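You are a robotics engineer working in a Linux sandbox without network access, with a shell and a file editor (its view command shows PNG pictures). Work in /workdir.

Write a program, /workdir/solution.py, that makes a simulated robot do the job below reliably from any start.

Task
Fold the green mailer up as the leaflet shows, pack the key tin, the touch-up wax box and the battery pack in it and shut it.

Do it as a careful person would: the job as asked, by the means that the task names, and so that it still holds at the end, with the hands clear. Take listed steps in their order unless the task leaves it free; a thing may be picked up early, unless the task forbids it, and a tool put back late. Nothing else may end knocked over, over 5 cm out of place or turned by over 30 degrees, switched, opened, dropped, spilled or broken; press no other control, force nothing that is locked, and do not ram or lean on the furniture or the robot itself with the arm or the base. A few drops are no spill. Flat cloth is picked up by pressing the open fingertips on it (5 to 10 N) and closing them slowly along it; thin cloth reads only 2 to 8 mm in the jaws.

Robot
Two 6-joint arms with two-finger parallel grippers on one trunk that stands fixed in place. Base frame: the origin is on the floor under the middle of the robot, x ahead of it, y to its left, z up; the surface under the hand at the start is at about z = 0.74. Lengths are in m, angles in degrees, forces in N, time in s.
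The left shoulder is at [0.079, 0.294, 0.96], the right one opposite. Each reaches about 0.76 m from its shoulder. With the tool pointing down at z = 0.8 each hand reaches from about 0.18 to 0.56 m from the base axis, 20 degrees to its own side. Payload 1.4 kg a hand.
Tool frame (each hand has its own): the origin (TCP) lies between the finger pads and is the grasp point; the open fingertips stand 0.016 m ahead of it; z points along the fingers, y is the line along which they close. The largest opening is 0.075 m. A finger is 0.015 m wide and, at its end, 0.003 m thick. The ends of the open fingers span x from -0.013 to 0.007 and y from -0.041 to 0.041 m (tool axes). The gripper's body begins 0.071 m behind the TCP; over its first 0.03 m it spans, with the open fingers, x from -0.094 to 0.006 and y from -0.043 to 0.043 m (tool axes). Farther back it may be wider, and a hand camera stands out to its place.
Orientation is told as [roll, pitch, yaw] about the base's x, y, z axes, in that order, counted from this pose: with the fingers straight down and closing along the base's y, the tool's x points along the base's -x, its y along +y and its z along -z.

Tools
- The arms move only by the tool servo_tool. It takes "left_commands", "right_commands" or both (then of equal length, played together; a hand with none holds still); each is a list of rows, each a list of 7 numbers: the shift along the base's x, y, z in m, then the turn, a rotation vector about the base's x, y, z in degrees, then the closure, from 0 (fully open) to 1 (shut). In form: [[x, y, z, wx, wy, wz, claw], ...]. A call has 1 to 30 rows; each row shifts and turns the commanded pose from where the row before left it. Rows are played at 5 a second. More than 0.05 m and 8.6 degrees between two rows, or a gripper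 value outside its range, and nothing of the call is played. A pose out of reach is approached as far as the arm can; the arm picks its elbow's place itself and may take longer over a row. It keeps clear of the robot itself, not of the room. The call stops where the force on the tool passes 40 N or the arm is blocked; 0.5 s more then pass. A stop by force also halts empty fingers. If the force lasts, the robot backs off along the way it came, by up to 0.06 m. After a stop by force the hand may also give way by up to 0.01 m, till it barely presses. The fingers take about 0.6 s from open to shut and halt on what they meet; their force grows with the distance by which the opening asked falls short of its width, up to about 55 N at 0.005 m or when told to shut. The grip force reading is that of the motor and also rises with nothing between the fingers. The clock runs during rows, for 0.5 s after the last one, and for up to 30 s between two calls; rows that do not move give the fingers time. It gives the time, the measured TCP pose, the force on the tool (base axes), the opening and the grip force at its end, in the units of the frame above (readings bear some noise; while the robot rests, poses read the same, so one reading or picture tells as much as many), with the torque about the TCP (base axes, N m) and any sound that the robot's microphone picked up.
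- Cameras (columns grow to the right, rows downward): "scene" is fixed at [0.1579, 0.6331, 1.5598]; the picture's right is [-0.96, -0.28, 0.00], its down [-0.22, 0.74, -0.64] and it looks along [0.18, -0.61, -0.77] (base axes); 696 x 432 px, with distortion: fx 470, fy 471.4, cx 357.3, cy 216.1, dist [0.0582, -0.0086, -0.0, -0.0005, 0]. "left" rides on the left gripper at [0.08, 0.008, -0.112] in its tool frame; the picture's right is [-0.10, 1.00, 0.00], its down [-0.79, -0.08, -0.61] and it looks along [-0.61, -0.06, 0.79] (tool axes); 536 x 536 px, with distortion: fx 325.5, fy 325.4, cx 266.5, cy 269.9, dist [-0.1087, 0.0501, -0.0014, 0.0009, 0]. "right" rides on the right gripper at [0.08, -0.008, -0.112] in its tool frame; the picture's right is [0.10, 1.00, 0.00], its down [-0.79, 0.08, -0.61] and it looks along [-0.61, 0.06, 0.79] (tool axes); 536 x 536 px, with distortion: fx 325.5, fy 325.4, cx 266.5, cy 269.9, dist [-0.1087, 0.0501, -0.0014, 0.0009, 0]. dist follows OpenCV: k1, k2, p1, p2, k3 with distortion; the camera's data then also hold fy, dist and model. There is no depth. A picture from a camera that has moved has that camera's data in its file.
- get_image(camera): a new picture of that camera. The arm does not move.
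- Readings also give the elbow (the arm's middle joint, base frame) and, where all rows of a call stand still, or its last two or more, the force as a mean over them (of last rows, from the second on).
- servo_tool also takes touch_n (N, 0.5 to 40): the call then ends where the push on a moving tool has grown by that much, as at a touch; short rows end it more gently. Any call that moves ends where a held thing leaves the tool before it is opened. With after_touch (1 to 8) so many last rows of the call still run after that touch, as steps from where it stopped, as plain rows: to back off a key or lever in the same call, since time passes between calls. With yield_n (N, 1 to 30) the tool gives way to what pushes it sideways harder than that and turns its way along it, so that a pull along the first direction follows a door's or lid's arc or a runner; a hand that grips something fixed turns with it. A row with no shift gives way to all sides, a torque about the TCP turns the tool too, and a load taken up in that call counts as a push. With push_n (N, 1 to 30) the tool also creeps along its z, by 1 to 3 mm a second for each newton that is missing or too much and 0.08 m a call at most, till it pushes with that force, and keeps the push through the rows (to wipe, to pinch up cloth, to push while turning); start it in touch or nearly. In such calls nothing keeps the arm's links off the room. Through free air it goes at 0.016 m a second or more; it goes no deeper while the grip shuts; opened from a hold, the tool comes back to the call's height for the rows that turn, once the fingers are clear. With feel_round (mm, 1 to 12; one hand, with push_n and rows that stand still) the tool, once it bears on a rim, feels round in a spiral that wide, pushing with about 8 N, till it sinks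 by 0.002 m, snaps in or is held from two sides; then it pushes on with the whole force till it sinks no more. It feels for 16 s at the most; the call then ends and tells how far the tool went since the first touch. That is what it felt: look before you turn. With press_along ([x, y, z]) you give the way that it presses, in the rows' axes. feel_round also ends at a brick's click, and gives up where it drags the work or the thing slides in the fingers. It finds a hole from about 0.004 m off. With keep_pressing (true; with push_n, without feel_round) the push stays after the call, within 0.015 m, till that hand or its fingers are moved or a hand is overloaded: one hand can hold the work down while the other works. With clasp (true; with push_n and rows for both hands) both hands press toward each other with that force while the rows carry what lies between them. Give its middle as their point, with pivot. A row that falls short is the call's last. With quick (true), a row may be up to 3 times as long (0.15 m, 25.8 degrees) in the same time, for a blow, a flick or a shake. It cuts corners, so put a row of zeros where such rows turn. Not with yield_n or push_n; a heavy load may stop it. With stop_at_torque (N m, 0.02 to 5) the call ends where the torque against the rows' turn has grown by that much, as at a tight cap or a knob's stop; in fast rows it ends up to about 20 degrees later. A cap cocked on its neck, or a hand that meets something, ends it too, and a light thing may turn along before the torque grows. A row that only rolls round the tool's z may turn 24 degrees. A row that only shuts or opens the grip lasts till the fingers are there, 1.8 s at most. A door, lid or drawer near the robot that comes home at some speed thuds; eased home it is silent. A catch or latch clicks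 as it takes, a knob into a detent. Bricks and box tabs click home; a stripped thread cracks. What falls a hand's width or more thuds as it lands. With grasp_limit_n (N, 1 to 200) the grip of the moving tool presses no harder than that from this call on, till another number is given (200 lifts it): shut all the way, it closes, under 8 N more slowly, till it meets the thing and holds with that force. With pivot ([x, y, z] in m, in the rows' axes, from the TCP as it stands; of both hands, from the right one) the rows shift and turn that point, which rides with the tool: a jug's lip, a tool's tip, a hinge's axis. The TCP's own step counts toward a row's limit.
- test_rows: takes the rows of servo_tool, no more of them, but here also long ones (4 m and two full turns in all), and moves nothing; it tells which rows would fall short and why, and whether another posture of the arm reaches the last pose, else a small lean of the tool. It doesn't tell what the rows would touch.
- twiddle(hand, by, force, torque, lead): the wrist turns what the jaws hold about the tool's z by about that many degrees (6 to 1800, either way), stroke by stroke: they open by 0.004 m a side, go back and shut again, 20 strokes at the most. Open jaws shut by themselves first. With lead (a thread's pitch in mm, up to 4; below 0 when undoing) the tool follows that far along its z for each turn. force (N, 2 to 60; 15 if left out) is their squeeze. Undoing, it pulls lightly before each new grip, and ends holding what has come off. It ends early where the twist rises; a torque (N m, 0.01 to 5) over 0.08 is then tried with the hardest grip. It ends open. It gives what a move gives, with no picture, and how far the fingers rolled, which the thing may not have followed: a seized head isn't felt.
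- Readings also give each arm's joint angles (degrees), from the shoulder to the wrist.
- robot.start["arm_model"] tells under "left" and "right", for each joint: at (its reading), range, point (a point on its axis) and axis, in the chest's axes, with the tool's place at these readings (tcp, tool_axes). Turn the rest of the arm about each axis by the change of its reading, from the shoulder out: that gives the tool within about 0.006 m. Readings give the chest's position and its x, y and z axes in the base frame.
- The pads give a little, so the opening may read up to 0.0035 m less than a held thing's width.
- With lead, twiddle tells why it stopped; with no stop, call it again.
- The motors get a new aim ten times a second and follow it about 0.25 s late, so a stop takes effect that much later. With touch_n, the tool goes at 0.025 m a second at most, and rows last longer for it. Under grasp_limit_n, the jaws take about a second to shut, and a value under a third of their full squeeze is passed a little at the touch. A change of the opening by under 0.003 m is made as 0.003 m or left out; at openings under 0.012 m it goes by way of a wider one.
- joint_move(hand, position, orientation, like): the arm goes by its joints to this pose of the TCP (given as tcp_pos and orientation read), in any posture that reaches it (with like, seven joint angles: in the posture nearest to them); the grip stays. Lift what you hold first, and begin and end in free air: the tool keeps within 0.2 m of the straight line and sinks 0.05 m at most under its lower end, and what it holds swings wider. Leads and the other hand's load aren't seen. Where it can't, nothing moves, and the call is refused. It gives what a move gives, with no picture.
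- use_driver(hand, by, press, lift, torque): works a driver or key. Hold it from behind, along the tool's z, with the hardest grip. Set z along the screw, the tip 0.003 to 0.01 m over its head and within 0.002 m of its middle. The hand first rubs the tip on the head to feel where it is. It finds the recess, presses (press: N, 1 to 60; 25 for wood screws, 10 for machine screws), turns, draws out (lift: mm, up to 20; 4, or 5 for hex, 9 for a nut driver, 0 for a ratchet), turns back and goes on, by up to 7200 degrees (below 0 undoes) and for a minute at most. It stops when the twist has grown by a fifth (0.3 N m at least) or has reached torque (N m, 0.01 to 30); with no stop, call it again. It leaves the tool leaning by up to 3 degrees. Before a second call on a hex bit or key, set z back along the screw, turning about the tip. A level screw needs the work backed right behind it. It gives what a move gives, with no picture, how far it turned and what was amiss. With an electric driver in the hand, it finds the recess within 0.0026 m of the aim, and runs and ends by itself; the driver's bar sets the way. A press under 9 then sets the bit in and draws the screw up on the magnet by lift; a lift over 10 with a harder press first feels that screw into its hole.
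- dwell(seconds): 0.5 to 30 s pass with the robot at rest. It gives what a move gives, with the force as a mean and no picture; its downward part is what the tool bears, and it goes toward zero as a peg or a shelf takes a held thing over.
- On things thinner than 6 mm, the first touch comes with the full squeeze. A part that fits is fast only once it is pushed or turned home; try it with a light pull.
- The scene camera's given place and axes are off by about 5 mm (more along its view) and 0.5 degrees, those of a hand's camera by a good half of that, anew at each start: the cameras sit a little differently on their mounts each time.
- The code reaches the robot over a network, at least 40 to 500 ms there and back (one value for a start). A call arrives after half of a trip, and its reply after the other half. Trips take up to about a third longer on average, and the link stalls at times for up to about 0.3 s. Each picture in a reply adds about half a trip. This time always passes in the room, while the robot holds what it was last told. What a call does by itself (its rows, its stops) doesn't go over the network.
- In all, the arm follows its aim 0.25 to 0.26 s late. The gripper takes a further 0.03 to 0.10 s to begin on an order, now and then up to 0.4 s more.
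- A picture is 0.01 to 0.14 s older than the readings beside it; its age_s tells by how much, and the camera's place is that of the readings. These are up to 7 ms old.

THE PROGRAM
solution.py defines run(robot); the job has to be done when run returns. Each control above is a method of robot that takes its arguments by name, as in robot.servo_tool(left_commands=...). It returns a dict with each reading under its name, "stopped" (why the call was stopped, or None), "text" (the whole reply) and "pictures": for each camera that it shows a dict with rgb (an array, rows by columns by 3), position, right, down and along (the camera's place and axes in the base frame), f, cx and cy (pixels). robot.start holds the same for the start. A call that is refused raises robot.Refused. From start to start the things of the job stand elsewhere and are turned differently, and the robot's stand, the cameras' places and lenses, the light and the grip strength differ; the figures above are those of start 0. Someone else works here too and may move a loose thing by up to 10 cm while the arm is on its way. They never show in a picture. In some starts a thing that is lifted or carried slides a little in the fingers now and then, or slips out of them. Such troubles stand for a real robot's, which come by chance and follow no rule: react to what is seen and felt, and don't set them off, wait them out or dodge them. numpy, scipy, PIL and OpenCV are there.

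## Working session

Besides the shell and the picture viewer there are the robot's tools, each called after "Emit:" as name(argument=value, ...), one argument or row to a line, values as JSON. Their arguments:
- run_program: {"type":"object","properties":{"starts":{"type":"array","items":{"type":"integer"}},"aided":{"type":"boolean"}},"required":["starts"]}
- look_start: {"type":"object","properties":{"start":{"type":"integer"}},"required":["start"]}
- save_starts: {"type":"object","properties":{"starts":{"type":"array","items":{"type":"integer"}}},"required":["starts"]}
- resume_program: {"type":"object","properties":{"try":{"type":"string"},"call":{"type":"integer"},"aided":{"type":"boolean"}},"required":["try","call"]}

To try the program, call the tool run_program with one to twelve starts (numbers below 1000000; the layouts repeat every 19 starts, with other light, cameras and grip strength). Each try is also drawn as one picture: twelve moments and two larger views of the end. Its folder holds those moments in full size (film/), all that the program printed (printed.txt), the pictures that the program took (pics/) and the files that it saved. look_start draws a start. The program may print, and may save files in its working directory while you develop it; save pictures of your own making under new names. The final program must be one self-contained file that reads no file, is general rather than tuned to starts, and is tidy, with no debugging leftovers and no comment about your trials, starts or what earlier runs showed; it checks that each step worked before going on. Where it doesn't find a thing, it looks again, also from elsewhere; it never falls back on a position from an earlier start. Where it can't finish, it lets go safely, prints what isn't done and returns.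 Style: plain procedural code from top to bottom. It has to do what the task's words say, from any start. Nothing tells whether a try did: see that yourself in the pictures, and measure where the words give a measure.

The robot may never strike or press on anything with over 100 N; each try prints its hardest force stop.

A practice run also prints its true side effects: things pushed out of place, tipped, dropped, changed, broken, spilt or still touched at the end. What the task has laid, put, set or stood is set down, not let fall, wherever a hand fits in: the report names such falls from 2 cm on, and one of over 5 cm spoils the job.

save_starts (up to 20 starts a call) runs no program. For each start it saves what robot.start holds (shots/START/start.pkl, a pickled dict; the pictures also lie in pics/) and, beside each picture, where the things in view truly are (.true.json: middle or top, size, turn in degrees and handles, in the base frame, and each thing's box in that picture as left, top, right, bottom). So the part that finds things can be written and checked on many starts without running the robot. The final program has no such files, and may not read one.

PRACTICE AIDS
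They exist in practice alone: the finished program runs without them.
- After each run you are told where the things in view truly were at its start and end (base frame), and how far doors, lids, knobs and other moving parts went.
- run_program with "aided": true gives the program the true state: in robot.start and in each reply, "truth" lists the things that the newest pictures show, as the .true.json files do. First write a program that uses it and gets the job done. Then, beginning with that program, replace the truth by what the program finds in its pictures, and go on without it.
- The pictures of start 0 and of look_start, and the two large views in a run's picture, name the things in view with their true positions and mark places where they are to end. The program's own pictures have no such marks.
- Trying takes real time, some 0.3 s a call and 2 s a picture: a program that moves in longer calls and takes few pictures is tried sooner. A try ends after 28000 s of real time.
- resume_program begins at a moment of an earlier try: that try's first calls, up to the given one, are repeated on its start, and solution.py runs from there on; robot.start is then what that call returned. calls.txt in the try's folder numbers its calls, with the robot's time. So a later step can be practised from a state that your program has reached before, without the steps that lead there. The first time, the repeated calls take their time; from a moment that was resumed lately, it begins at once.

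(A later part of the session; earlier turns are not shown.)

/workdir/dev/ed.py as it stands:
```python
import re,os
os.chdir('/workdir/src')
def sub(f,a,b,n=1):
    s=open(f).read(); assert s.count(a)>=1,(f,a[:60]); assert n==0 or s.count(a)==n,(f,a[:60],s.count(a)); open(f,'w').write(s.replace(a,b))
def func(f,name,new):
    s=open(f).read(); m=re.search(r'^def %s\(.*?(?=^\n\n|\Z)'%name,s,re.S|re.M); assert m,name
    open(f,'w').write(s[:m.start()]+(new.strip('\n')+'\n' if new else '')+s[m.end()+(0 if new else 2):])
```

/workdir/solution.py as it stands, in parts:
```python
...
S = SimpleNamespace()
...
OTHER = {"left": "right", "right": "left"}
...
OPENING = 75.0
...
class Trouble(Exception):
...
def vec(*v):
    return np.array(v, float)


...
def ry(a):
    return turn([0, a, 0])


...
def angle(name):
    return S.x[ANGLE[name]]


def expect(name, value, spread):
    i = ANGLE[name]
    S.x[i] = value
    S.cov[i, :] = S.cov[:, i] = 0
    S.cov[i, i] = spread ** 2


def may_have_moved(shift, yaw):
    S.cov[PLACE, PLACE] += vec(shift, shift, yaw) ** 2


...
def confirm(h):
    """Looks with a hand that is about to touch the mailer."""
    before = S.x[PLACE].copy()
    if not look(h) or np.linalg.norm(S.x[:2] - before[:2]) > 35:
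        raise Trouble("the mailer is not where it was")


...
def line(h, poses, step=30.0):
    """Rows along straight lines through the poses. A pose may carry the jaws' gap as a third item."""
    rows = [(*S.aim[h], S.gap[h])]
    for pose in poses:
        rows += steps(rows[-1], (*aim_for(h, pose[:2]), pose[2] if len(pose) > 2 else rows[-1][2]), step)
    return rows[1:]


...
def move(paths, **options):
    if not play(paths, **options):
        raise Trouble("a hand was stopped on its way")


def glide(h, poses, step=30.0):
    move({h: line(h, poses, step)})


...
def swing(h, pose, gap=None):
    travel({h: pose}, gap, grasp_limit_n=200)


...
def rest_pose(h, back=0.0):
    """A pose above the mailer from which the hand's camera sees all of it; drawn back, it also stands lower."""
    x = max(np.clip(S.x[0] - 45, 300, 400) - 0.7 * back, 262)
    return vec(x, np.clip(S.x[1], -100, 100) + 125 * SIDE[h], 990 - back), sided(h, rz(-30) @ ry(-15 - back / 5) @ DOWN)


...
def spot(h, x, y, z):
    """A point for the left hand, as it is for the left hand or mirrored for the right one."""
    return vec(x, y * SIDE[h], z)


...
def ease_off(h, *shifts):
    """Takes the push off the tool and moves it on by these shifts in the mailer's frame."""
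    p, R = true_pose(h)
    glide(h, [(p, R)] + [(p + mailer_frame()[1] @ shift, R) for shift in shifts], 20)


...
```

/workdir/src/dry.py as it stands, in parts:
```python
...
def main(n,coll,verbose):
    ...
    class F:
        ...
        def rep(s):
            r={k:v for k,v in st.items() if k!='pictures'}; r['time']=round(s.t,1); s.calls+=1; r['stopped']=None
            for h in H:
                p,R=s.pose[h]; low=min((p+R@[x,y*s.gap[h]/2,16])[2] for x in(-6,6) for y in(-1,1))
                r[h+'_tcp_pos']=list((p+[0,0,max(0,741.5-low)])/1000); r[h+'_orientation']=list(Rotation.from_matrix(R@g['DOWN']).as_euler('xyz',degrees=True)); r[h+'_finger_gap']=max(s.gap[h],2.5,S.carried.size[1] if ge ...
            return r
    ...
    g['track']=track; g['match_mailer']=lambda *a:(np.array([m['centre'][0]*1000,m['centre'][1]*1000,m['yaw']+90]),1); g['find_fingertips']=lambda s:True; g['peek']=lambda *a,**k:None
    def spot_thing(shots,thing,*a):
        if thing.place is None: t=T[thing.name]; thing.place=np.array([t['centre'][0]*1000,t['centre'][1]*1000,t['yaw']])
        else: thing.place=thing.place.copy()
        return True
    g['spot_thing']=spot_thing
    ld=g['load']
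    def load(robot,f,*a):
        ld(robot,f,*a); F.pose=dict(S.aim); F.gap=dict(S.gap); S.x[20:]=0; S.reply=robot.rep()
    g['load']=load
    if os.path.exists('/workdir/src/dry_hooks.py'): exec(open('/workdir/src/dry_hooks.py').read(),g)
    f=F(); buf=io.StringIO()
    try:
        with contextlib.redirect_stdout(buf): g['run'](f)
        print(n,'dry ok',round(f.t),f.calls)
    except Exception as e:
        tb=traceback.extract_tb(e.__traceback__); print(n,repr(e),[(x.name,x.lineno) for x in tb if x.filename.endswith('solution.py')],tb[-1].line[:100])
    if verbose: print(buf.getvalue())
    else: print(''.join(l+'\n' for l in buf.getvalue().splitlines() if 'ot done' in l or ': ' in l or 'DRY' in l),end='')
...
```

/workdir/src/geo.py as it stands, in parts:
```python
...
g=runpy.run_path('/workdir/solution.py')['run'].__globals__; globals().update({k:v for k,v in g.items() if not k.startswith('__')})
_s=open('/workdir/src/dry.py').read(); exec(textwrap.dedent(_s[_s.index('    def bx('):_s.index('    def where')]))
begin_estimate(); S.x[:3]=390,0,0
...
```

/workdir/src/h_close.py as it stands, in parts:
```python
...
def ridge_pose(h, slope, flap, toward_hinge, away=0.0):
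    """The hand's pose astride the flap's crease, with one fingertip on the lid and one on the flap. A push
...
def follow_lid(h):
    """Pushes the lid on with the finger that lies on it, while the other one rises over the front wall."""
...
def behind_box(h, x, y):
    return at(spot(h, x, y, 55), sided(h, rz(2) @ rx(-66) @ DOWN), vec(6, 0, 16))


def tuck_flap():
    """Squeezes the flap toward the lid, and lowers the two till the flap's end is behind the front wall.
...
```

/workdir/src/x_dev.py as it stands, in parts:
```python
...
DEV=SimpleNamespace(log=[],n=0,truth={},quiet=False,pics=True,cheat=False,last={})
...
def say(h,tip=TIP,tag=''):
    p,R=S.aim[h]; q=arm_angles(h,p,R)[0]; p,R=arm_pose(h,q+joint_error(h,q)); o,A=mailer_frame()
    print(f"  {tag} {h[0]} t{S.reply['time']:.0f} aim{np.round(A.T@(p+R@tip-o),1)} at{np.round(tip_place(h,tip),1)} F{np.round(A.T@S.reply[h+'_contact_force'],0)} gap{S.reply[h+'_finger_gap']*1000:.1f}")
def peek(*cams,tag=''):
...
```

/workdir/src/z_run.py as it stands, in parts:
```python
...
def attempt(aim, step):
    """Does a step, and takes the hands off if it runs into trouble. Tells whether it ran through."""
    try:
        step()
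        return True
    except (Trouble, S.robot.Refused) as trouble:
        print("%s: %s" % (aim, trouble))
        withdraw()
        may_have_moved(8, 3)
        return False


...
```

```bash
cd /workdir/src; python3 - <<'E'
import sys; sys.path.insert(0,'/workdir/dev')
from ed import *
func('h_close.py','tuck_flap','''def tuck_flap():
    """Squeezes the flap toward the lid, and lowers the two till the flap's end is behind the front wall.
    With a lid that already leans far forward this would push the box away, so the other hand then backs it."""
    h = "left" if S.x[2] > 0 else "right"
    o, S.lid_rest = OTHER[h], np.clip(angle("lid"), 0, 48)
    backed = S.lid_rest > 18

    def lower(*stages):
        for slope, flap, force in stages:
            paths = {h: line(h, [ridge_pose(h, max(slope, S.lid_rest), flap, force)], 5)}
            if backed:
                paths[o] = line(o, [behind_box(o, 63 - 1.6 * force, 15)], 6)
            move(paths)
            say(h); peek(o)

    if backed:
        swing(o, behind_box(o, 82, 140), 0)
        glide(o, [behind_box(o, 82, 15), behind_box(o, 62, 15)], 20)
    else:
        swing(o, rest_pose(o, 85), OPENING)
    p, R, _ = ridge_pose(h, S.lid_rest, 60, 0, 32)
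    swing(h, (p - 60 * R[:, 2], ry(-8) @ R), OPENING)
    confirm(h)
    glide(h, [ridge_pose(h, S.lid_rest, 60, 0, away) for away in (32, 10)], 15)
    lower((4, 62, 2.7), (9, 70, 4), (13, 80, 5.8), (16, 90, 7.5), (19, 102, 9.6), (22, 112, 10.3), (33, 112, 6.6), (43, 112, 4.2))
    expect("lid", max(45, S.lid_rest), 8)
    expect("flap", 108, 10)
    if not backed:
        may_have_moved(8, 3)
        confirm(o)
        if angle("flap") < 103:
            raise Trouble("the flap is not bent far enough")
    lower((52, 112, 2.9), (60, 112, 1.9), (68, 112, 1.7))
    follow_lid(h)
    expect("lid", 86, 8)
    expect("flap", 92, 5)
    may_have_moved(10, 3)
    if backed:
        ease_off(o, vec(15, 0, 0), spot(o, 15, 60, 60))
''')
E
cat > mk.sh <<'E'
#!/bin/bash
# mk.sh experiment.py : development build;  mk.sh : final build
cd /workdir/src
if [ -n "$1" ]; then cat [a-w]_*.py x_dev.py "$@" > /workdir/solution.py
else cat [a-w]_*.py z_run.py | grep -v -E '^\s*(say|peek|note|stage)\(' > /workdir/solution.py; python3 -m py_compile /workdir/solution.py; grep -n -E '\b(say|peek|note|stage|DEV|save|load)\b' /workdir/solution.py; fi
E
./mk.sh; python3 -m pyflakes ../solution.py; wc ../solution.py; cat [a-w]_*.py z_run.py | grep -E '^\s*(say|peek|note|stage)\(' | sed -E 's/(say|peek|note|stage)\([^;]*\)//g' | sort | uniq -c; sed -i 's/def spot_thing(shots,thing,\*a):/def spot_thing(shots,thing,*a):/; s/        return True\n    g\[.spot_thing/X/' dry.py; python3 - <<'E'
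s=open('/workdir/src/dry.py').read()
s=s.replace("        return True\n    g['spot_thing']","        return 1.\n    g['spot_thing']").replace("r['stopped']=None","r['stopped']=None; r['text']=''")
open('/workdir/src/dry.py','w').write(s)
s=open('/workdir/src/dry_hooks.py').read()
s+='''
_pl=press_lid
def press_lid(h): _pl(h); S.pressed_home=True
'''
open('/workdir/src/dry_hooks.py','w').write(s)
E
./mk.sh z_run.py; time ./dall.sh
```

```text
 1985 12127 84391 ../solution.py
     10     
      2         
      2             ; 
      6         ; 
     15     ; 
0 614 300;tou [475 -162 -1] [516 -162 0];bat [265 -217 80] [484 -226 0]
1 637 308;bat [559 -300 115] [556 -328 0];pull tou [633 -272 -86] [584 -256 -86];pull tou [584 -256 -86] [534 -239 -86];tou [633 -272 -86] [532 -240 0]
2 589 291;key [283 321 159] [356 358 0];bat [311 -276 158] [356 -306 0]
3 620 300;tou [478 -200 99] [516 -224 0];key [537 262 -125] [540 264 0]
4 617 300;key [389 256 -6] [492 296 0];bat [558 -108 126] [500 -288 0]
5 624 300;key [561 175 -81] [548 216 0];tou [254 -253 150] [484 -312 0]
6 583 282;key [649 240 -57] [548 238 0]
7 614 300;key [444 263 -27] [492 296 0];bat [281 -386 176] [356 -376 0]
8 617 300;key [437 300 98] [492 326 0];tou [473 -161 15] [524 -162 0]
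9 595 283
10 619 300;key [493 276 50] [508 280 0];tou [393 -243 -107] [396 -312 0]
11 617 300;tou [592 -139 19] [548 -216 0];bat [508 -135 75] [508 -280 0]
12 618 300;key [425 297 59] [428 352 0];bat [340 -290 -138] [540 -272 0]
13 639 304;pull key [701 202 -72] [666 241 -72];pull key [666 241 -72] [631 279 -72];pull key [631 279 -72] [596 318 -72];key [701 202 -72] [548 334 0]
14 619 300;bat [332 -146 -42] [516 -202 0];tou [583 -169 126] [420 -178 0]
15 569 274
16 635 304;key [462 174 67] [508 216 0];pull tou [586 -296 82] [544 -265 82];tou [586 -296 82] [548 -264 0]
17 606 292;bat [334 -269 -168] [484 -228 0]
18 615 300;tou [470 -107 175] [516 -138 0];bat [427 -229 -115] [428 -282 0];
python3.13: No module named pyflakes

real	1m28.626s
user	2m45.456s
sys	0m1.619s
```

Emit:
run_program(
  starts=[116,118,121,124,132,133,136,138,142,146,147,149],
  aided=true,
)

```text
start 116: the program ran to its end; ended at 920 s after 578 calls; force stops 1, the hardest at 41 N; side effects: none; picture: runs/073_start116/film.png
truly, at the start (base frame, m): green mailer middle [0.29, 0.026, 0.741], turned -88.0 degrees; key tin middle [0.283, 0.321, 0.748], turned 159.0 degrees; green mailer inside top [0.294, 0.026, 0.743], turned -88.0 degrees; touch-up wax box middle [0.518, -0.183, 0.748], turned 160.0 degrees; battery pack middle [0.311, -0.276, 0.749], turned 158.0 degrees; green mailer right inner wall middle [0.297, -0.174, 0.741], turned to 0.0 degrees (shut 90.0, open 0.0); green mailer right wall top middle [0.295, -0.139, 0.741], turned to 0.0 degrees (shut 90.0, open 0.0); green mailer right back ear middle [0.383, -0.093, 0.741], turned to 0.0 degrees (shut 90.0, open 0.0); green mailer right outer wall middle [0.294, -0.104, 0.741], turned to -0.0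 degrees (shut 90.0, open 0.0); green mailer right lid wing middle [0.474, -0.079, 0.741], turned to 0.0 degrees (shut 90.0, open 0.0); green mailer right front ear middle [0.205, -0.098, 0.741], turned to -0.0 degrees (shut 90.0, open 0.0); green mailer left outer wall middle [0.286, 0.155, 0.741], turned to -0.0 degrees (shut 90.0, open 0.0); green mailer left front ear middle [0.197, 0.144, 0.741], turned to -0.0 degrees (shut 90.0, open 0.0); green mailer front wall middle [0.2, 0.023, 0.741], turned to 0.0 degrees (shut 90.0, open 0.0); green mailer left wall top middle [0.285, 0.19, 0.741], turned to 0.0 degrees (shut 90.0, open 0.0); green mailer left back ear middle [0.375, 0.15, 0.741], turned to 0.0 degrees (shut 90.0, open 0.0)
truly, at the end (base frame, m): green mailer middle [0.395, 0.026, 0.741], turned -87.0 degrees; green mailer left wall top middle [0.389, 0.121, 0.805], turned to 81.5 degrees (shut 90.0, open 0.0); green mailer right wall top middle [0.4, -0.069, 0.805], turned to 90.2 degrees (shut 90.0, open 0.0); green mailer left lid wing middle [0.391, 0.108, 0.779], turned to 103.2 degrees (shut 90.0, open 0.0); green mailer right front ear middle [0.367, -0.071, 0.772], turned to 89.5 degrees (shut 90.0, open 0.0); green mailer right lid wing middle [0.4, -0.056, 0.779], turned to 102.3 degrees (shut 90.0, open 0.0); green mailer left inner wall middle [0.389, 0.117, 0.775], turned to 97.7 degrees (shut 90.0, open 0.0); green mailer left outer wall middle [0.389, 0.124, 0.773], turned to 89.6 degrees (shut 90.0, open 0.0); green mailer right outer wall middle [0.4, -0.072, 0.773], turned to 89.6 degrees (shut 90.0, open 0.0); green mailer right inner wall middle [0.4, -0.065, 0.773], turned to 89.1 degrees (shut 90.0, open 0.0); green mailer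 lid middle [0.395, 0.026, 0.802], turned to 91.5 degrees (shut 90.0, open 0.0); green mailer front wall middle [0.335, 0.023, 0.773], turned to 89.3 degrees (shut 90.0, open 0.0); green mailer tuck flap middle [0.338, 0.023, 0.772], turned to 88.1 degrees (shut 90.0, open 0.0); green mailer back wall middle [0.453, 0.03, 0.773], turned to 90.8 degrees (shut 90.0, open 0.0); leaflet middle [0.715, 0.03, 0.873], turned -89.0 degrees
truly, parts that move: green mailer right inner wall turns from 90 (shut) to 0 (open) degrees: 0 at the start, -0.1 to 136.6 on the way, 89.1 at the end; green mailer right wall top turns from 90 (shut) to 0 (open) degrees: 0 at the start, 0 to 92.3 on the way, 90.2 at the end; green mailer right back ear turns from 90 (shut) to 0 (open) degrees: 0 at the start, -23.8 to 140.6 on the way, 89.5 at the end; green mailer right outer wall turns from 90 (shut) to 0 (open) degrees: -0 at the start, -0.2 to 90.6 on the way, 89.6 at the end; green mailer right lid wing turns from 90 (shut) to 0 (open) degrees: 0 at the start, -0.7 to 172 on the way, 102.3 at the end; green mailer right front ear turns from 90 (shut) to 0 (open) degrees: -0 at the start, -74.7 to 148.7 on the way, 89.5 at the end; green mailer left outer wall turns from 90 (shut) to 0 (open) degrees: -0 at the start, -0.7 to 90.5 on the way, 89.6 at the end; green mailer left front ear turns from 90 (shut) to 0 (open) degrees: -0 at the start, -74.7 to 157.2 on the way, 89.5 at the end

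start 118: the program ran to its end; ended at 940 s after 611 calls; force stops 2, the hardest at 43 N; side effects: none; picture: runs/073_start118/film.png
truly, at the start (base frame, m): green mailer middle [0.251, -0.054, 0.741], turned -76.0 degrees; key tin middle [0.389, 0.256, 0.748], turned -6.0 degrees; green mailer inside top [0.255, -0.053, 0.743], turned -76.0 degrees; touch-up wax box middle [0.561, -0.239, 0.748], turned -22.0 degrees; battery pack middle [0.558, -0.108, 0.749], turned 126.0 degrees; green mailer right wall top middle [0.291, -0.214, 0.741], turned to 0.0 degrees (shut 90.0, open 0.0); green mailer right inner wall middle [0.3, -0.247, 0.741], turned to 0.0 degrees (shut 90.0, open 0.0); green mailer right outer wall middle [0.283, -0.18, 0.741], turned to -0.0 degrees (shut 90.0, open 0.0); green mailer right back ear middle [0.367, -0.15, 0.741], turned to 0.0 degrees (shut 90.0, open 0.0); green mailer left back ear middle [0.308, 0.085, 0.741], turned to 0.0 degrees (shut 90.0, open 0.0); green mailer left lid wing middle [0.399, 0.097, 0.741], turned to 0.0 degrees (shut 90.0, open 0.0); green mailer left outer wall middle [0.219, 0.072, 0.741], turned to -0.0 degrees (shut 90.0, open 0.0); green mailer right lid wing middle [0.453, -0.117, 0.741], turned to 0.0 degrees (shut 90.0, open 0.0); green mailer left wall top middle [0.211, 0.106, 0.741], turned to 0.0 degrees (shut 90.0, open 0.0); green mailer left inner wall middle [0.202, 0.139, 0.741], turned to 0.0 degrees (shut 90.0, open 0.0); green mailer back wall middle [0.339, -0.032, 0.741], turned to -0.0 degrees (shut 90.0, open 0.0)
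truly, at the end (base frame, m): green mailer middle [0.39, -0.005, 0.741], turned -90.0 degrees; green mailer right wall top middle [0.389, -0.1, 0.805], turned to 86.3 degrees (shut 90.0, open 0.0); green mailer left wall top middle [0.39, 0.091, 0.805], turned to 79.6 degrees (shut 90.0, open 0.0); green mailer right front ear middle [0.356, -0.1, 0.772], turned to 89.5 degrees (shut 90.0, open 0.0); green mailer right lid wing middle [0.39, -0.088, 0.779], turned to 99.6 degrees (shut 90.0, open 0.0); green mailer right outer wall middle [0.389, -0.103, 0.773], turned to 89.6 degrees (shut 90.0, open 0.0); green mailer right inner wall middle [0.389, -0.096, 0.774], turned to 93.0 degrees (shut 90.0, open 0.0); green mailer left lid wing middle [0.391, 0.077, 0.779], turned to 103.1 degrees (shut 90.0, open 0.0); green mailer left inner wall middle [0.39, 0.087, 0.775], turned to 99.6 degrees (shut 90.0, open 0.0); green mailer left outer wall middle [0.39, 0.094, 0.773], turned to 89.6 degrees (shut 90.0, open 0.0); green mailer lid middle [0.39, -0.005, 0.802], turned to 91.5 degrees (shut 90.0, open 0.0); green mailer front wall middle [0.33, -0.004, 0.773], turned to 89.3 degrees (shut 90.0, open 0.0); green mailer tuck flap middle [0.333, -0.004, 0.772], turned to 88.1 degrees (shut 90.0, open 0.0); green mailer back wall middle [0.448, -0.005, 0.773], turned to 90.8 degrees (shut 90.0, open 0.0); leaflet middle [0.724, 0.01, 0.873], turned -90.0 degrees
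truly, parts that move: green mailer right wall top turns from 90 (shut) to 0 (open) degrees: 0 at the start, 0 to 88.7 on the way, 86.3 at the end; green mailer right inner wall turns from 90 (shut) to 0 (open) degrees: 0 at the start, 0 to 137.5 on the way, 93 at the end; green mailer right outer wall turns from 90 (shut) to 0 (open) degrees: -0 at the start, -0.2 to 90.6 on the way, 89.6 at the end; green mailer right back ear turns from 90 (shut) to 0 (open) degrees: 0 at the start, -19.1 to 139.2 on the way, 89.5 at the end; green mailer left back ear turns from 90 (shut) to 0 (open) degrees: 0 at the start, -19.1 to 171.2 on the way, 89.5 at the end; green mailer left lid wing turns from 90 (shut) to 0 (open) degrees: 0 at the start, 0 to 172 on the way, 103.1 at the end; green mailer left outer wall turns from 90 (shut) to 0 (open) degrees: -0 at the start, -0.1 to 90.5 on the way, 89.6 at the end; green mailer right lid wing turns from 90 (shut) to 0 (open) degrees: 0 at the start, -1.2 to 172 on the way, 99.6 at the end

start 121: the program ran to its end; ended at 921 s after 556 calls; force stops 3, the hardest at 45 N; side effects: none; picture: runs/073_start121/film.png
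truly, at the start (base frame, m): green mailer middle [0.284, -0.075, 0.741], turned -84.0 degrees; key tin middle [0.444, 0.263, 0.748], turned -27.0 degrees; green mailer inside top [0.288, -0.075, 0.743], turned -84.0 degrees; touch-up wax box middle [0.458, -0.329, 0.748], turned -148.0 degrees; battery pack middle [0.281, -0.386, 0.749], turned 176.0 degrees; green mailer left outer wall middle [0.27, 0.054, 0.741], turned to -0.0 degrees (shut 90.0, open 0.0); green mailer left wall top middle [0.267, 0.089, 0.741], turned to 0.0 degrees (shut 90.0, open 0.0); green mailer left front ear middle [0.183, 0.036, 0.741], turned to -0.0 degrees (shut 90.0, open 0.0); green mailer left back ear middle [0.36, 0.055, 0.741], turned to 0.0 degrees (shut 90.0, open 0.0); green mailer left inner wall middle [0.263, 0.123, 0.741], turned to 0.0 degrees (shut 90.0, open 0.0); green mailer front wall middle [0.194, -0.085, 0.741], turned to 0.0 degrees (shut 90.0, open 0.0); green mailer back wall middle [0.374, -0.066, 0.741], turned to -0.0 degrees (shut 90.0, open 0.0); green mailer right inner wall middle [0.305, -0.273, 0.741], turned to 0.0 degrees (shut 90.0, open 0.0); green mailer right wall top middle [0.301, -0.239, 0.741], turned to 0.0 degrees (shut 90.0, open 0.0); green mailer right outer wall middle [0.297, -0.205, 0.741], turned to -0.0 degrees (shut 90.0, open 0.0); green mailer right front ear middle [0.208, -0.205, 0.741], turned to -0.0 degrees (shut 90.0, open 0.0)
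truly, at the end (base frame, m): green mailer middle [0.379, -0.008, 0.741], turned -86.0 degrees; green mailer left wall top middle [0.373, 0.087, 0.805], turned to 83.7 degrees (shut 90.0, open 0.0); green mailer right wall top middle [0.385, -0.103, 0.805], turned to 79.1 degrees (shut 90.0, open 0.0); green mailer left lid wing middle [0.375, 0.074, 0.779], turned to 103.2 degrees (shut 90.0, open 0.0); green mailer left inner wall middle [0.373, 0.083, 0.774], turned to 95.6 degrees (shut 90.0, open 0.0); green mailer left outer wall middle [0.373, 0.09, 0.773], turned to 89.6 degrees (shut 90.0, open 0.0); green mailer right lid wing middle [0.385, -0.09, 0.779], turned to 102.3 degrees (shut 90.0, open 0.0); green mailer right front ear middle [0.352, -0.105, 0.772], turned to 89.5 degrees (shut 90.0, open 0.0); green mailer right inner wall middle [0.385, -0.099, 0.775], turned to 100.2 degrees (shut 90.0, open 0.0); green mailer right outer wall middle [0.385, -0.106, 0.773], turned to 89.7 degrees (shut 90.0, open 0.0); green mailer lid middle [0.38, -0.008, 0.802], turned to 91.5 degrees (shut 90.0, open 0.0); green mailer front wall middle [0.32, -0.012, 0.773], turned to 89.4 degrees (shut 90.0, open 0.0); green mailer tuck flap middle [0.323, -0.012, 0.772], turned to 88.1 degrees (shut 90.0, open 0.0); green mailer back wall middle [0.437, -0.004, 0.773], turned to 90.8 degrees (shut 90.0, open 0.0); leaflet middle [0.71, -0.03, 0.873], turned -89.0 degrees
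truly, parts that move: green mailer left outer wall turns from 90 (shut) to 0 (open) degrees: -0 at the start, -0.1 to 90.6 on the way, 89.6 at the end; green mailer left wall top turns from 90 (shut) to 0 (open) degrees: 0 at the start, -1.4 to 85.1 on the way, 83.7 at the end; green mailer left front ear turns from 90 (shut) to 0 (open) degrees: -0 at the start, -64.9 to 168.2 on the way, 89.5 at the end; green mailer left back ear turns from 90 (shut) to 0 (open) degrees: 0 at the start, -17.8 to 162.6 on the way, 89.5 at the end; green mailer left inner wall turns from 90 (shut) to 0 (open) degrees: 0 at the start, 0 to 135.5 on the way, 95.6 at the end; green mailer front wall turns from 90 (shut) to 0 (open) degrees: 0 at the start, 0 to 157.2 on the way, 89.4 at the end; green mailer back wall turns from 90 (shut) to 0 (open) degrees: -0 at the start, -0.4 to 144.1 on the way, 90.8 at the end; green mailer right inner wall turns from 90 (shut) to 0 (open) degrees: 0 at the start, 0 to 131.6 on the way, 100.2 at the end

start 124: the program ran to its end; ended at 836 s after 538 calls; force stops 1, the hardest at 40 N; side effects: none; picture: runs/073_start124/film.png
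truly, at the start (base frame, m): green mailer middle [0.248, -0.031, 0.741], turned -77.0 degrees; key tin middle [0.493, 0.276, 0.748], turned 50.0 degrees; green mailer inside top [0.252, -0.03, 0.743], turned -77.0 degrees; touch-up wax box middle [0.393, -0.243, 0.748], turned -107.0 degrees; battery pack middle [0.555, -0.208, 0.749], turned 45.0 degrees; green mailer left back ear middle [0.308, 0.108, 0.741], turned to 0.0 degrees (shut 90.0, open 0.0); green mailer left lid wing middle [0.399, 0.118, 0.741], turned to 0.0 degrees (shut 90.0, open 0.0); green mailer left outer wall middle [0.219, 0.096, 0.741], turned to -0.0 degrees (shut 90.0, open 0.0); green mailer left wall top middle [0.211, 0.13, 0.741], turned to 0.0 degrees (shut 90.0, open 0.0); green mailer back wall middle [0.337, -0.01, 0.741], turned to -0.0 degrees (shut 90.0, open 0.0); green mailer left inner wall middle [0.203, 0.163, 0.741], turned to 0.0 degrees (shut 90.0, open 0.0); green mailer lid middle [0.423, 0.01, 0.741], turned to -0.0 degrees (shut 90.0, open 0.0); green mailer right outer wall middle [0.278, -0.157, 0.741], turned to -0.0 degrees (shut 90.0, open 0.0); green mailer right wall top middle [0.286, -0.191, 0.741], turned to 0.0 degrees (shut 90.0, open 0.0); green mailer right inner wall middle [0.293, -0.225, 0.741], turned to 0.0 degrees (shut 90.0, open 0.0); green mailer right back ear middle [0.363, -0.129, 0.741], turned to 0.0 degrees (shut 90.0, open 0.0)
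truly, at the end (base frame, m): green mailer middle [0.396, -0.012, 0.741], turned -88.0 degrees; green mailer right wall top middle [0.399, -0.107, 0.804], turned to 92.0 degrees (shut 90.0, open 0.0); green mailer left wall top middle [0.392, 0.083, 0.805], turned to 88.2 degrees (shut 90.0, open 0.0); green mailer right front ear middle [0.366, -0.108, 0.772], turned to 89.5 degrees (shut 90.0, open 0.0); green mailer right lid wing middle [0.399, -0.094, 0.779], turned to 102.2 degrees (shut 90.0, open 0.0); green mailer left lid wing middle [0.394, 0.07, 0.779], turned to 103.0 degrees (shut 90.0, open 0.0); green mailer right outer wall middle [0.399, -0.111, 0.773], turned to 89.6 degrees (shut 90.0, open 0.0); green mailer right inner wall middle [0.399, -0.103, 0.773], turned to 87.3 degrees (shut 90.0, open 0.0); green mailer left outer wall middle [0.392, 0.086, 0.773], turned to 89.6 degrees (shut 90.0, open 0.0); green mailer left inner wall middle [0.392, 0.079, 0.774], turned to 91.1 degrees (shut 90.0, open 0.0); green mailer lid middle [0.396, -0.012, 0.802], turned to 91.5 degrees (shut 90.0, open 0.0); green mailer front wall middle [0.336, -0.014, 0.773], turned to 89.3 degrees (shut 90.0, open 0.0); green mailer tuck flap middle [0.339, -0.014, 0.772], turned to 88.1 degrees (shut 90.0, open 0.0); green mailer back wall middle [0.454, -0.01, 0.773], turned to 90.8 degrees (shut 90.0, open 0.0); leaflet middle [0.712, 0.034, 0.873], turned -90.0 degrees
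truly, parts that move: green mailer left back ear turns from 90 (shut) to 0 (open) degrees: 0 at the start, -19.7 to 165.5 on the way, 89.5 at the end; green mailer left lid wing turns from 90 (shut) to 0 (open) degrees: 0 at the start, 0 to 172 on the way, 103 at the end; green mailer left outer wall turns from 90 (shut) to 0 (open) degrees: -0 at the start, -0.1 to 90.6 on the way, 89.6 at the end; green mailer left wall top turns from 90 (shut) to 0 (open) degrees: 0 at the start, -0.9 to 89.1 on the way, 88.2 at the end; green mailer back wall turns from 90 (shut) to 0 (open) degrees: -0 at the start, -0.4 to 146.8 on the way, 90.8 at the end; green mailer left inner wall turns from 90 (shut) to 0 (open) degrees: 0 at the start, 0 to 132.6 on the way, 91.1 at the end; green mailer lid turns from 90 (shut) to 0 (open) degrees: -0 at the start, -3.8 to 91.5 on the way, 91.5 at the end; green mailer right outer wall turns from 90 (shut) to 0 (open) degrees: -0 at the start, -0.1 to 90.5 on the way, 89.6 at the end

start 132: the program ran to its end; ended at 833 s after 539 calls; force stops 1, the hardest at 43 N; side effects: none; picture: runs/073_start132/film.png
truly, at the start (base frame, m): green mailer middle [0.29, 0.095, 0.741], turned -95.0 degrees; key tin middle [0.507, 0.318, 0.748], turned -162.0 degrees; green mailer inside top [0.294, 0.095, 0.743], turned -95.0 degrees; touch-up wax box middle [0.47, -0.107, 0.748], turned 175.0 degrees; battery pack middle [0.427, -0.229, 0.749], turned -115.0 degrees; green mailer left back ear middle [0.389, 0.209, 0.741], turned to 0.0 degrees (shut 90.0, open 0.0); green mailer left outer wall middle [0.3, 0.225, 0.741], turned to -0.0 degrees (shut 90.0, open 0.0); green mailer back wall middle [0.381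, 0.088, 0.741], turned to -0.0 degrees (shut 90.0, open 0.0); green mailer left wall top middle [0.303, 0.26, 0.741], turned to 0.0 degrees (shut 90.0, open 0.0); green mailer left lid wing middle [0.478, 0.191, 0.741], turned to 0.0 degrees (shut 90.0, open 0.0); green mailer left inner wall middle [0.306, 0.294, 0.741], turned to 0.0 degrees (shut 90.0, open 0.0); green mailer lid middle [0.469, 0.081, 0.741], turned to -0.0 degrees (shut 90.0, open 0.0); green mailer left front ear middle [0.211, 0.223, 0.741], turned to -0.0 degrees (shut 90.0, open 0.0); green mailer right wall top middle [0.277, -0.069, 0.741], turned to 0.0 degrees (shut 90.0, open 0.0); green mailer right outer wall middle [0.28, -0.034, 0.741], turned to -0.0 degrees (shut 90.0, open 0.0); green mailer right inner wall middle [0.274, -0.103, 0.741], turned to 0.0 degrees (shut 90.0, open 0.0)
truly, at the end (base frame, m): green mailer left wall top middle [0.377, 0.091, 0.805], turned to 81.3 degrees (shut 90.0, open 0.0); green mailer right wall top middle [0.376, -0.1, 0.805], turned to 79.8 degrees (shut 90.0, open 0.0); green mailer left lid wing middle [0.378, 0.077, 0.779], turned to 103.2 degrees (shut 90.0, open 0.0); green mailer left inner wall middle [0.377, 0.087, 0.775], turned to 98.0 degrees (shut 90.0, open 0.0); green mailer left outer wall middle [0.377, 0.094, 0.773], turned to 89.6 degrees (shut 90.0, open 0.0); green mailer right lid wing middle [0.377, -0.087, 0.779], turned to 102.3 degrees (shut 90.0, open 0.0); green mailer right inner wall middle [0.376, -0.096, 0.775], turned to 99.4 degrees (shut 90.0, open 0.0); green mailer right outer wall middle [0.376, -0.103, 0.773], turned to 89.6 degrees (shut 90.0, open 0.0); green mailer lid middle [0.377, -0.005, 0.802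], turned to 91.5 degrees (shut 90.0, open 0.0); green mailer front wall middle [0.317, -0.004, 0.773], turned to 89.3 degrees (shut 90.0, open 0.0); green mailer tuck flap middle [0.321, -0.004, 0.772], turned to 88.1 degrees (shut 90.0, open 0.0); green mailer back wall middle [0.435, -0.005, 0.773], turned to 90.8 degrees (shut 90.0, open 0.0); leaflet middle [0.724, 0.06, 0.873], turned -90.0 degrees
truly, parts that move: green mailer left back ear turns from 90 (shut) to 0 (open) degrees: 0 at the start, -17.4 to 161.9 on the way, 89.5 at the end; green mailer left outer wall turns from 90 (shut) to 0 (open) degrees: -0 at the start, -0.1 to 90.6 on the way, 89.6 at the end; green mailer back wall turns from 90 (shut) to 0 (open) degrees: -0 at the start, -0.5 to 143.8 on the way, 90.8 at the end; green mailer left wall top turns from 90 (shut) to 0 (open) degrees: 0 at the start, -0.8 to 82.4 on the way, 81.3 at the end; green mailer left lid wing turns from 90 (shut) to 0 (open) degrees: 0 at the start, 0 to 172 on the way, 103.2 at the end; green mailer left inner wall turns from 90 (shut) to 0 (open) degrees: 0 at the start, 0 to 133.3 on the way, 98 at the end; green mailer lid turns from 90 (shut) to 0 (open) degrees: -0 at the start, -1.5 to 91.5 on the way, 91.5 at the end; green mailer left front ear turns from 90 (shut) to 0 (open) degrees: -0 at the start, -70.4 to 168.5 on the way, 89.5 at the end

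start 133: the program ran to its end; ended at 1013 s after 551 calls; force stops 0; side effects: none; picture: runs/073_start133/film.png
truly, at the start (base frame, m): green mailer middle [0.24, 0.096, 0.741], turned -87.0 degrees; key tin middle [0.465, 0.377, 0.748], turned -8.0 degrees; green mailer inside top [0.244, 0.096, 0.743], turned -87.0 degrees; touch-up wax box middle [0.475, -0.162, 0.748], turned -1.0 degrees; battery pack middle [0.265, -0.217, 0.749], turned 80.0 degrees; green mailer right inner wall middle [0.251, -0.103, 0.741], turned to 0.0 degrees (shut 90.0, open 0.0); green mailer right wall top middle [0.249, -0.069, 0.741], turned to 0.0 degrees (shut 90.0, open 0.0); green mailer right outer wall middle [0.247, -0.034, 0.741], turned to -0.0 degrees (shut 90.0, open 0.0); green mailer right back ear middle [0.336, -0.02, 0.741], turned to 0.0 degrees (shut 90.0, open 0.0); green mailer right front ear middle [0.158, -0.03, 0.741], turned to -0.0 degrees (shut 90.0, open 0.0); green mailer left back ear middle [0.323, 0.222, 0.741], turned to 0.0 degrees (shut 90.0, open 0.0); green mailer left outer wall middle [0.233, 0.226, 0.741], turned to -0.0 degrees (shut 90.0, open 0.0); green mailer left wall top middle [0.232, 0.261, 0.741], turned to 0.0 degrees (shut 90.0, open 0.0); green mailer left lid wing middle [0.414, 0.216, 0.741], turned to 0.0 degrees (shut 90.0, open 0.0); green mailer left inner wall middle [0.23, 0.295, 0.741], turned to 0.0 degrees (shut 90.0, open 0.0); green mailer right lid wing middle [0.426, -0.005, 0.741], turned to 0.0 degrees (shut 90.0, open 0.0)
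truly, at the end (base frame, m): green mailer left wall top middle [0.402, 0.128, 0.805], turned to 78.5 degrees (shut 90.0, open 0.0); green mailer right wall top middle [0.394, -0.062, 0.805], turned to 81.0 degrees (shut 90.0, open 0.0); green mailer left front ear middle [0.369, 0.13, 0.772], turned to 89.5 degrees (shut 90.0, open 0.0); green mailer left lid wing middle [0.402, 0.115, 0.779], turned to 103.1 degrees (shut 90.0, open 0.0); green mailer right lid wing middle [0.395, -0.049, 0.779], turned to 102.5 degrees (shut 90.0, open 0.0); green mailer right front ear middle [0.361, -0.06, 0.772], turned to 89.5 degrees (shut 90.0, open 0.0); green mailer left inner wall middle [0.402, 0.125, 0.775], turned to 100.8 degrees (shut 90.0, open 0.0); green mailer left outer wall middle [0.402, 0.132, 0.773], turned to 89.7 degrees (shut 90.0, open 0.0); green mailer right inner wall middle [0.394, -0.058, 0.775], turned to 98.2 degrees (shut 90.0, open 0.0); green mailer right outer wall middle [0.394, -0.065, 0.773], turned to 89.6 degrees (shut 90.0, open 0.0); green mailer lid middle [0.399, 0.033, 0.802], turned to 91.5 degrees (shut 90.0, open 0.0); green mailer front wall middle [0.339, 0.036, 0.773], turned to 89.3 degrees (shut 90.0, open 0.0); green mailer tuck flap middle [0.342, 0.036, 0.772], turned to 88.1 degrees (shut 90.0, open 0.0); green mailer back wall middle [0.456, 0.031, 0.773], turned to 90.8 degrees (shut 90.0, open 0.0); leaflet middle [0.709, 0.125, 0.873], turned -92.0 degrees
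truly, parts that move: green mailer right inner wall turns from 90 (shut) to 0 (open) degrees: 0 at the start, 0 to 133.2 on the way, 98.2 at the end; green mailer right wall top turns from 90 (shut) to 0 (open) degrees: 0 at the start, 0 to 83.9 on the way, 81 at the end; green mailer right outer wall turns from 90 (shut) to 0 (open) degrees: -0 at the start, -0.1 to 90.5 on the way, 89.6 at the end; green mailer right back ear turns from 90 (shut) to 0 (open) degrees: 0 at the start, -21.5 to 140.3 on the way, 89.5 at the end; green mailer right front ear turns from 90 (shut) to 0 (open) degrees: -0 at the start, -64.5 to 148.8 on the way, 89.5 at the end; green mailer left back ear turns from 90 (shut) to 0 (open) degrees: 0 at the start, -21.6 to 164.4 on the way, 89.5 at the end; green mailer left outer wall turns from 90 (shut) to 0 (open) degrees: -0 at the start, -1.5 to 90.6 on the way, 89.7 at the end; green mailer left wall top turns from 90 (shut) to 0 (open) degrees: 0 at the start, -0.9 to 80.7 on the way, 78.5 at the end

start 136: the program ran to its end; ended at 870 s after 594 calls; force stops 4, the hardest at 43 N; side effects: none; picture: runs/073_start136/film.png
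truly, at the start (base frame, m): green mailer middle [0.325, -0.006, 0.741], turned -79.0 degrees; key tin middle [0.537, 0.262, 0.748], turned -125.0 degrees; green mailer inside top [0.329, -0.005, 0.743], turned -79.0 degrees; touch-up wax box middle [0.478, -0.2, 0.748], turned 99.0 degrees; battery pack middle [0.559, -0.153, 0.749], turned -157.0 degrees; green mailer left outer wall middle [0.3, 0.122, 0.741], turned to -0.0 degrees (shut 90.0, open 0.0); green mailer left wall top middle [0.294, 0.156, 0.741], turned to 0.0 degrees (shut 90.0, open 0.0); green mailer left back ear middle [0.39, 0.13, 0.741], turned to 0.0 degrees (shut 90.0, open 0.0); green mailer left inner wall middle [0.287, 0.19, 0.741], turned to 0.0 degrees (shut 90.0, open 0.0); green mailer left front ear middle [0.214, 0.097, 0.741], turned to -0.0 degrees (shut 90.0, open 0.0); green mailer back wall middle [0.414, 0.011, 0.741], turned to -0.0 degrees (shut 90.0, open 0.0); green mailer front wall middle [0.236, -0.023, 0.741], turned to 0.0 degrees (shut 90.0, open 0.0); green mailer left lid wing middle [0.481, 0.137, 0.741], turned to 0.0 degrees (shut 90.0, open 0.0); green mailer right front ear middle [0.26, -0.141, 0.741], turned to -0.0 degrees (shut 90.0, open 0.0); green mailer right outer wall middle [0.349, -0.133, 0.741], turned to -0.0 degrees (shut 90.0, open 0.0); green mailer right wall top middle [0.356, -0.168, 0.741], turned to 0.0 degrees (shut 90.0, open 0.0)
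truly, at the end (base frame, m): green mailer middle [0.385, 0.007, 0.741], turned -87.0 degrees; green mailer right wall top middle [0.39, -0.088, 0.805], turned to 77.6 degrees (shut 90.0, open 0.0); green mailer left wall top middle [0.379, 0.102, 0.805], turned to 81.6 degrees (shut 90.0, open 0.0); green mailer right front ear middle [0.357, -0.09, 0.772], turned to 89.5 degrees (shut 90.0, open 0.0); green mailer right lid wing middle [0.39, -0.076, 0.779], turned to 99.4 degrees (shut 90.0, open 0.0); green mailer left lid wing middle [0.381, 0.089, 0.779], turned to 103.0 degrees (shut 90.0, open 0.0); green mailer right inner wall middle [0.39, -0.084, 0.775], turned to 101.6 degrees (shut 90.0, open 0.0); green mailer right outer wall middle [0.39, -0.091, 0.773], turned to 89.7 degrees (shut 90.0, open 0.0); green mailer left inner wall middle [0.38, 0.098, 0.775], turned to 97.7 degrees (shut 90.0, open 0.0); green mailer left outer wall middle [0.379, 0.106, 0.773], turned to 89.6 degrees (shut 90.0, open 0.0); green mailer lid middle [0.385, 0.007, 0.802], turned to 91.5 degrees (shut 90.0, open 0.0); green mailer front wall middle [0.325, 0.004, 0.773], turned to 89.3 degrees (shut 90.0, open 0.0); green mailer tuck flap middle [0.328, 0.004, 0.772], turned to 88.1 degrees (shut 90.0, open 0.0); green mailer back wall middle [0.443, 0.01, 0.773], turned to 90.8 degrees (shut 90.0, open 0.0)
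truly, parts that move: green mailer left outer wall turns from 90 (shut) to 0 (open) degrees: -0 at the start, -0.2 to 90.5 on the way, 89.6 at the end; green mailer left wall top turns from 90 (shut) to 0 (open) degrees: 0 at the start, -0.7 to 82.8 on the way, 81.6 at the end; green mailer left back ear turns from 90 (shut) to 0 (open) degrees: 0 at the start, -19.3 to 160.5 on the way, 89.5 at the end; green mailer left inner wall turns from 90 (shut) to 0 (open) degrees: 0 at the start, 0 to 136 on the way, 97.7 at the end; green mailer left front ear turns from 90 (shut) to 0 (open) degrees: -0 at the start, -69.8 to 165.5 on the way, 89.5 at the end; green mailer back wall turns from 90 (shut) to 0 (open) degrees: -0 at the start, -0.4 to 146.7 on the way, 90.8 at the end; green mailer front wall turns from 90 (shut) to 0 (open) degrees: 0 at the start, 0 to 158.7 on the way, 89.3 at the end; green mailer left lid wing turns from 90 (shut) to 0 (open) degrees: 0 at the start, 0 to 172 on the way, 103 at the end

start 138: the program ran to its end; ended at 783 s after 520 calls; force stops 0; side effects: none; picture: runs/073_start138/film.png
truly, at the start (base frame, m): green mailer middle [0.338, -0.061, 0.741], turned -76.0 degrees; key tin middle [0.561, 0.175, 0.748], turned -81.0 degrees; green mailer inside top [0.342, -0.06, 0.743], turned -76.0 degrees; touch-up wax box middle [0.254, -0.253, 0.748], turned 150.0 degrees; battery pack middle [0.581, -0.269, 0.749], turned -49.0 degrees; green mailer left outer wall middle [0.306, 0.065, 0.741], turned to -0.0 degrees (shut 90.0, open 0.0); green mailer left wall top middle [0.297, 0.099, 0.741], turned to 0.0 degrees (shut 90.0, open 0.0); green mailer left back ear middle [0.394, 0.079,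 0.741], turned to 0.0 degrees (shut 90.0, open 0.0); green mailer left inner wall middle [0.289, 0.132, 0.741], turned to 0.0 degrees (shut 90.0, open 0.0); green mailer left front ear middle [0.221, 0.035, 0.741], turned to -0.0 degrees (shut 90.0, open 0.0); green mailer back wall middle [0.426, -0.038, 0.741], turned to -0.0 degrees (shut 90.0, open 0.0); green mailer left lid wing middle [0.485, 0.091, 0.741], turned to 0.0 degrees (shut 90.0, open 0.0); green mailer front wall middle [0.25, -0.083, 0.741], turned to 0.0 degrees (shut 90.0, open 0.0); green mailer right front ear middle [0.281, -0.2, 0.741], turned to -0.0 degrees (shut 90.0, open 0.0); green mailer right wall top middle [0.378, -0.221, 0.741], turned to 0.0 degrees (shut 90.0, open 0.0); green mailer right outer wall middle [0.37, -0.187, 0.741], turned to -0.0 degrees (shut 90.0, open 0.0)
truly, at the end (base frame, m): green mailer middle [0.402, 0.01, 0.741], turned -89.0 degrees; green mailer right wall top middle [0.404, -0.085, 0.805], turned to 84.1 degrees (shut 90.0, open 0.0); green mailer left wall top middle [0.4, 0.105, 0.805], turned to 79.3 degrees (shut 90.0, open 0.0); green mailer right front ear middle [0.371, -0.086, 0.772], turned to 89.5 degrees (shut 90.0, open 0.0); green mailer right lid wing middle [0.405, -0.072, 0.779], turned to 102.2 degrees (shut 90.0, open 0.0); green mailer left lid wing middle [0.401, 0.092, 0.779], turned to 103.2 degrees (shut 90.0, open 0.0); green mailer right inner wall middle [0.404, -0.081, 0.774], turned to 95.2 degrees (shut 90.0, open 0.0); green mailer right outer wall middle [0.404, -0.088, 0.773], turned to 89.6 degrees (shut 90.0, open 0.0); green mailer left front ear middle [0.367, 0.104, 0.772], turned to 89.5 degrees (shut 90.0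, open 0.0); green mailer left inner wall middle [0.4, 0.102, 0.775], turned to 99.9 degrees (shut 90.0, open 0.0); green mailer left outer wall middle [0.4, 0.109, 0.773], turned to 89.7 degrees (shut 90.0, open 0.0); green mailer lid middle [0.403, 0.01, 0.802], turned to 91.5 degrees (shut 90.0, open 0.0); green mailer front wall middle [0.343, 0.009, 0.773], turned to 89.2 degrees (shut 90.0, open 0.0); green mailer tuck flap middle [0.346, 0.009, 0.772], turned to 88.1 degrees (shut 90.0, open 0.0); green mailer back wall middle [0.461, 0.012, 0.773], turned to 90.8 degrees (shut 90.0, open 0.0); leaflet middle [0.761, -0.01, 0.873], turned -91.0 degrees
truly, parts that move: green mailer left outer wall turns from 90 (shut) to 0 (open) degrees: -0 at the start, -0.1 to 90.5 on the way, 89.7 at the end; green mailer left wall top turns from 90 (shut) to 0 (open) degrees: 0 at the start, -0.6 to 81.1 on the way, 79.3 at the end; green mailer left back ear turns from 90 (shut) to 0 (open) degrees: 0 at the start, -20 to 165.4 on the way, 89.5 at the end; green mailer left inner wall turns from 90 (shut) to 0 (open) degrees: 0 at the start, 0 to 138.2 on the way, 99.9 at the end; green mailer left front ear turns from 90 (shut) to 0 (open) degrees: -0 at the start, -65.6 to 165.5 on the way, 89.5 at the end; green mailer back wall turns from 90 (shut) to 0 (open) degrees: -0 at the start, -1.1 to 147 on the way, 90.8 at the end; green mailer left lid wing turns from 90 (shut) to 0 (open) degrees: 0 at the start, 0 to 172 on the way, 103.2 at the end; green mailer front wall turns from 90 (shut) to 0 (open) degrees: 0 at the start, 0 to 157.5 on the way, 89.2 at the end

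start 142: the program ran to its end; ended at 817 s after 526 calls; force stops 1, the hardest at 49 N; side effects: none; picture: runs/073_start142/film.png
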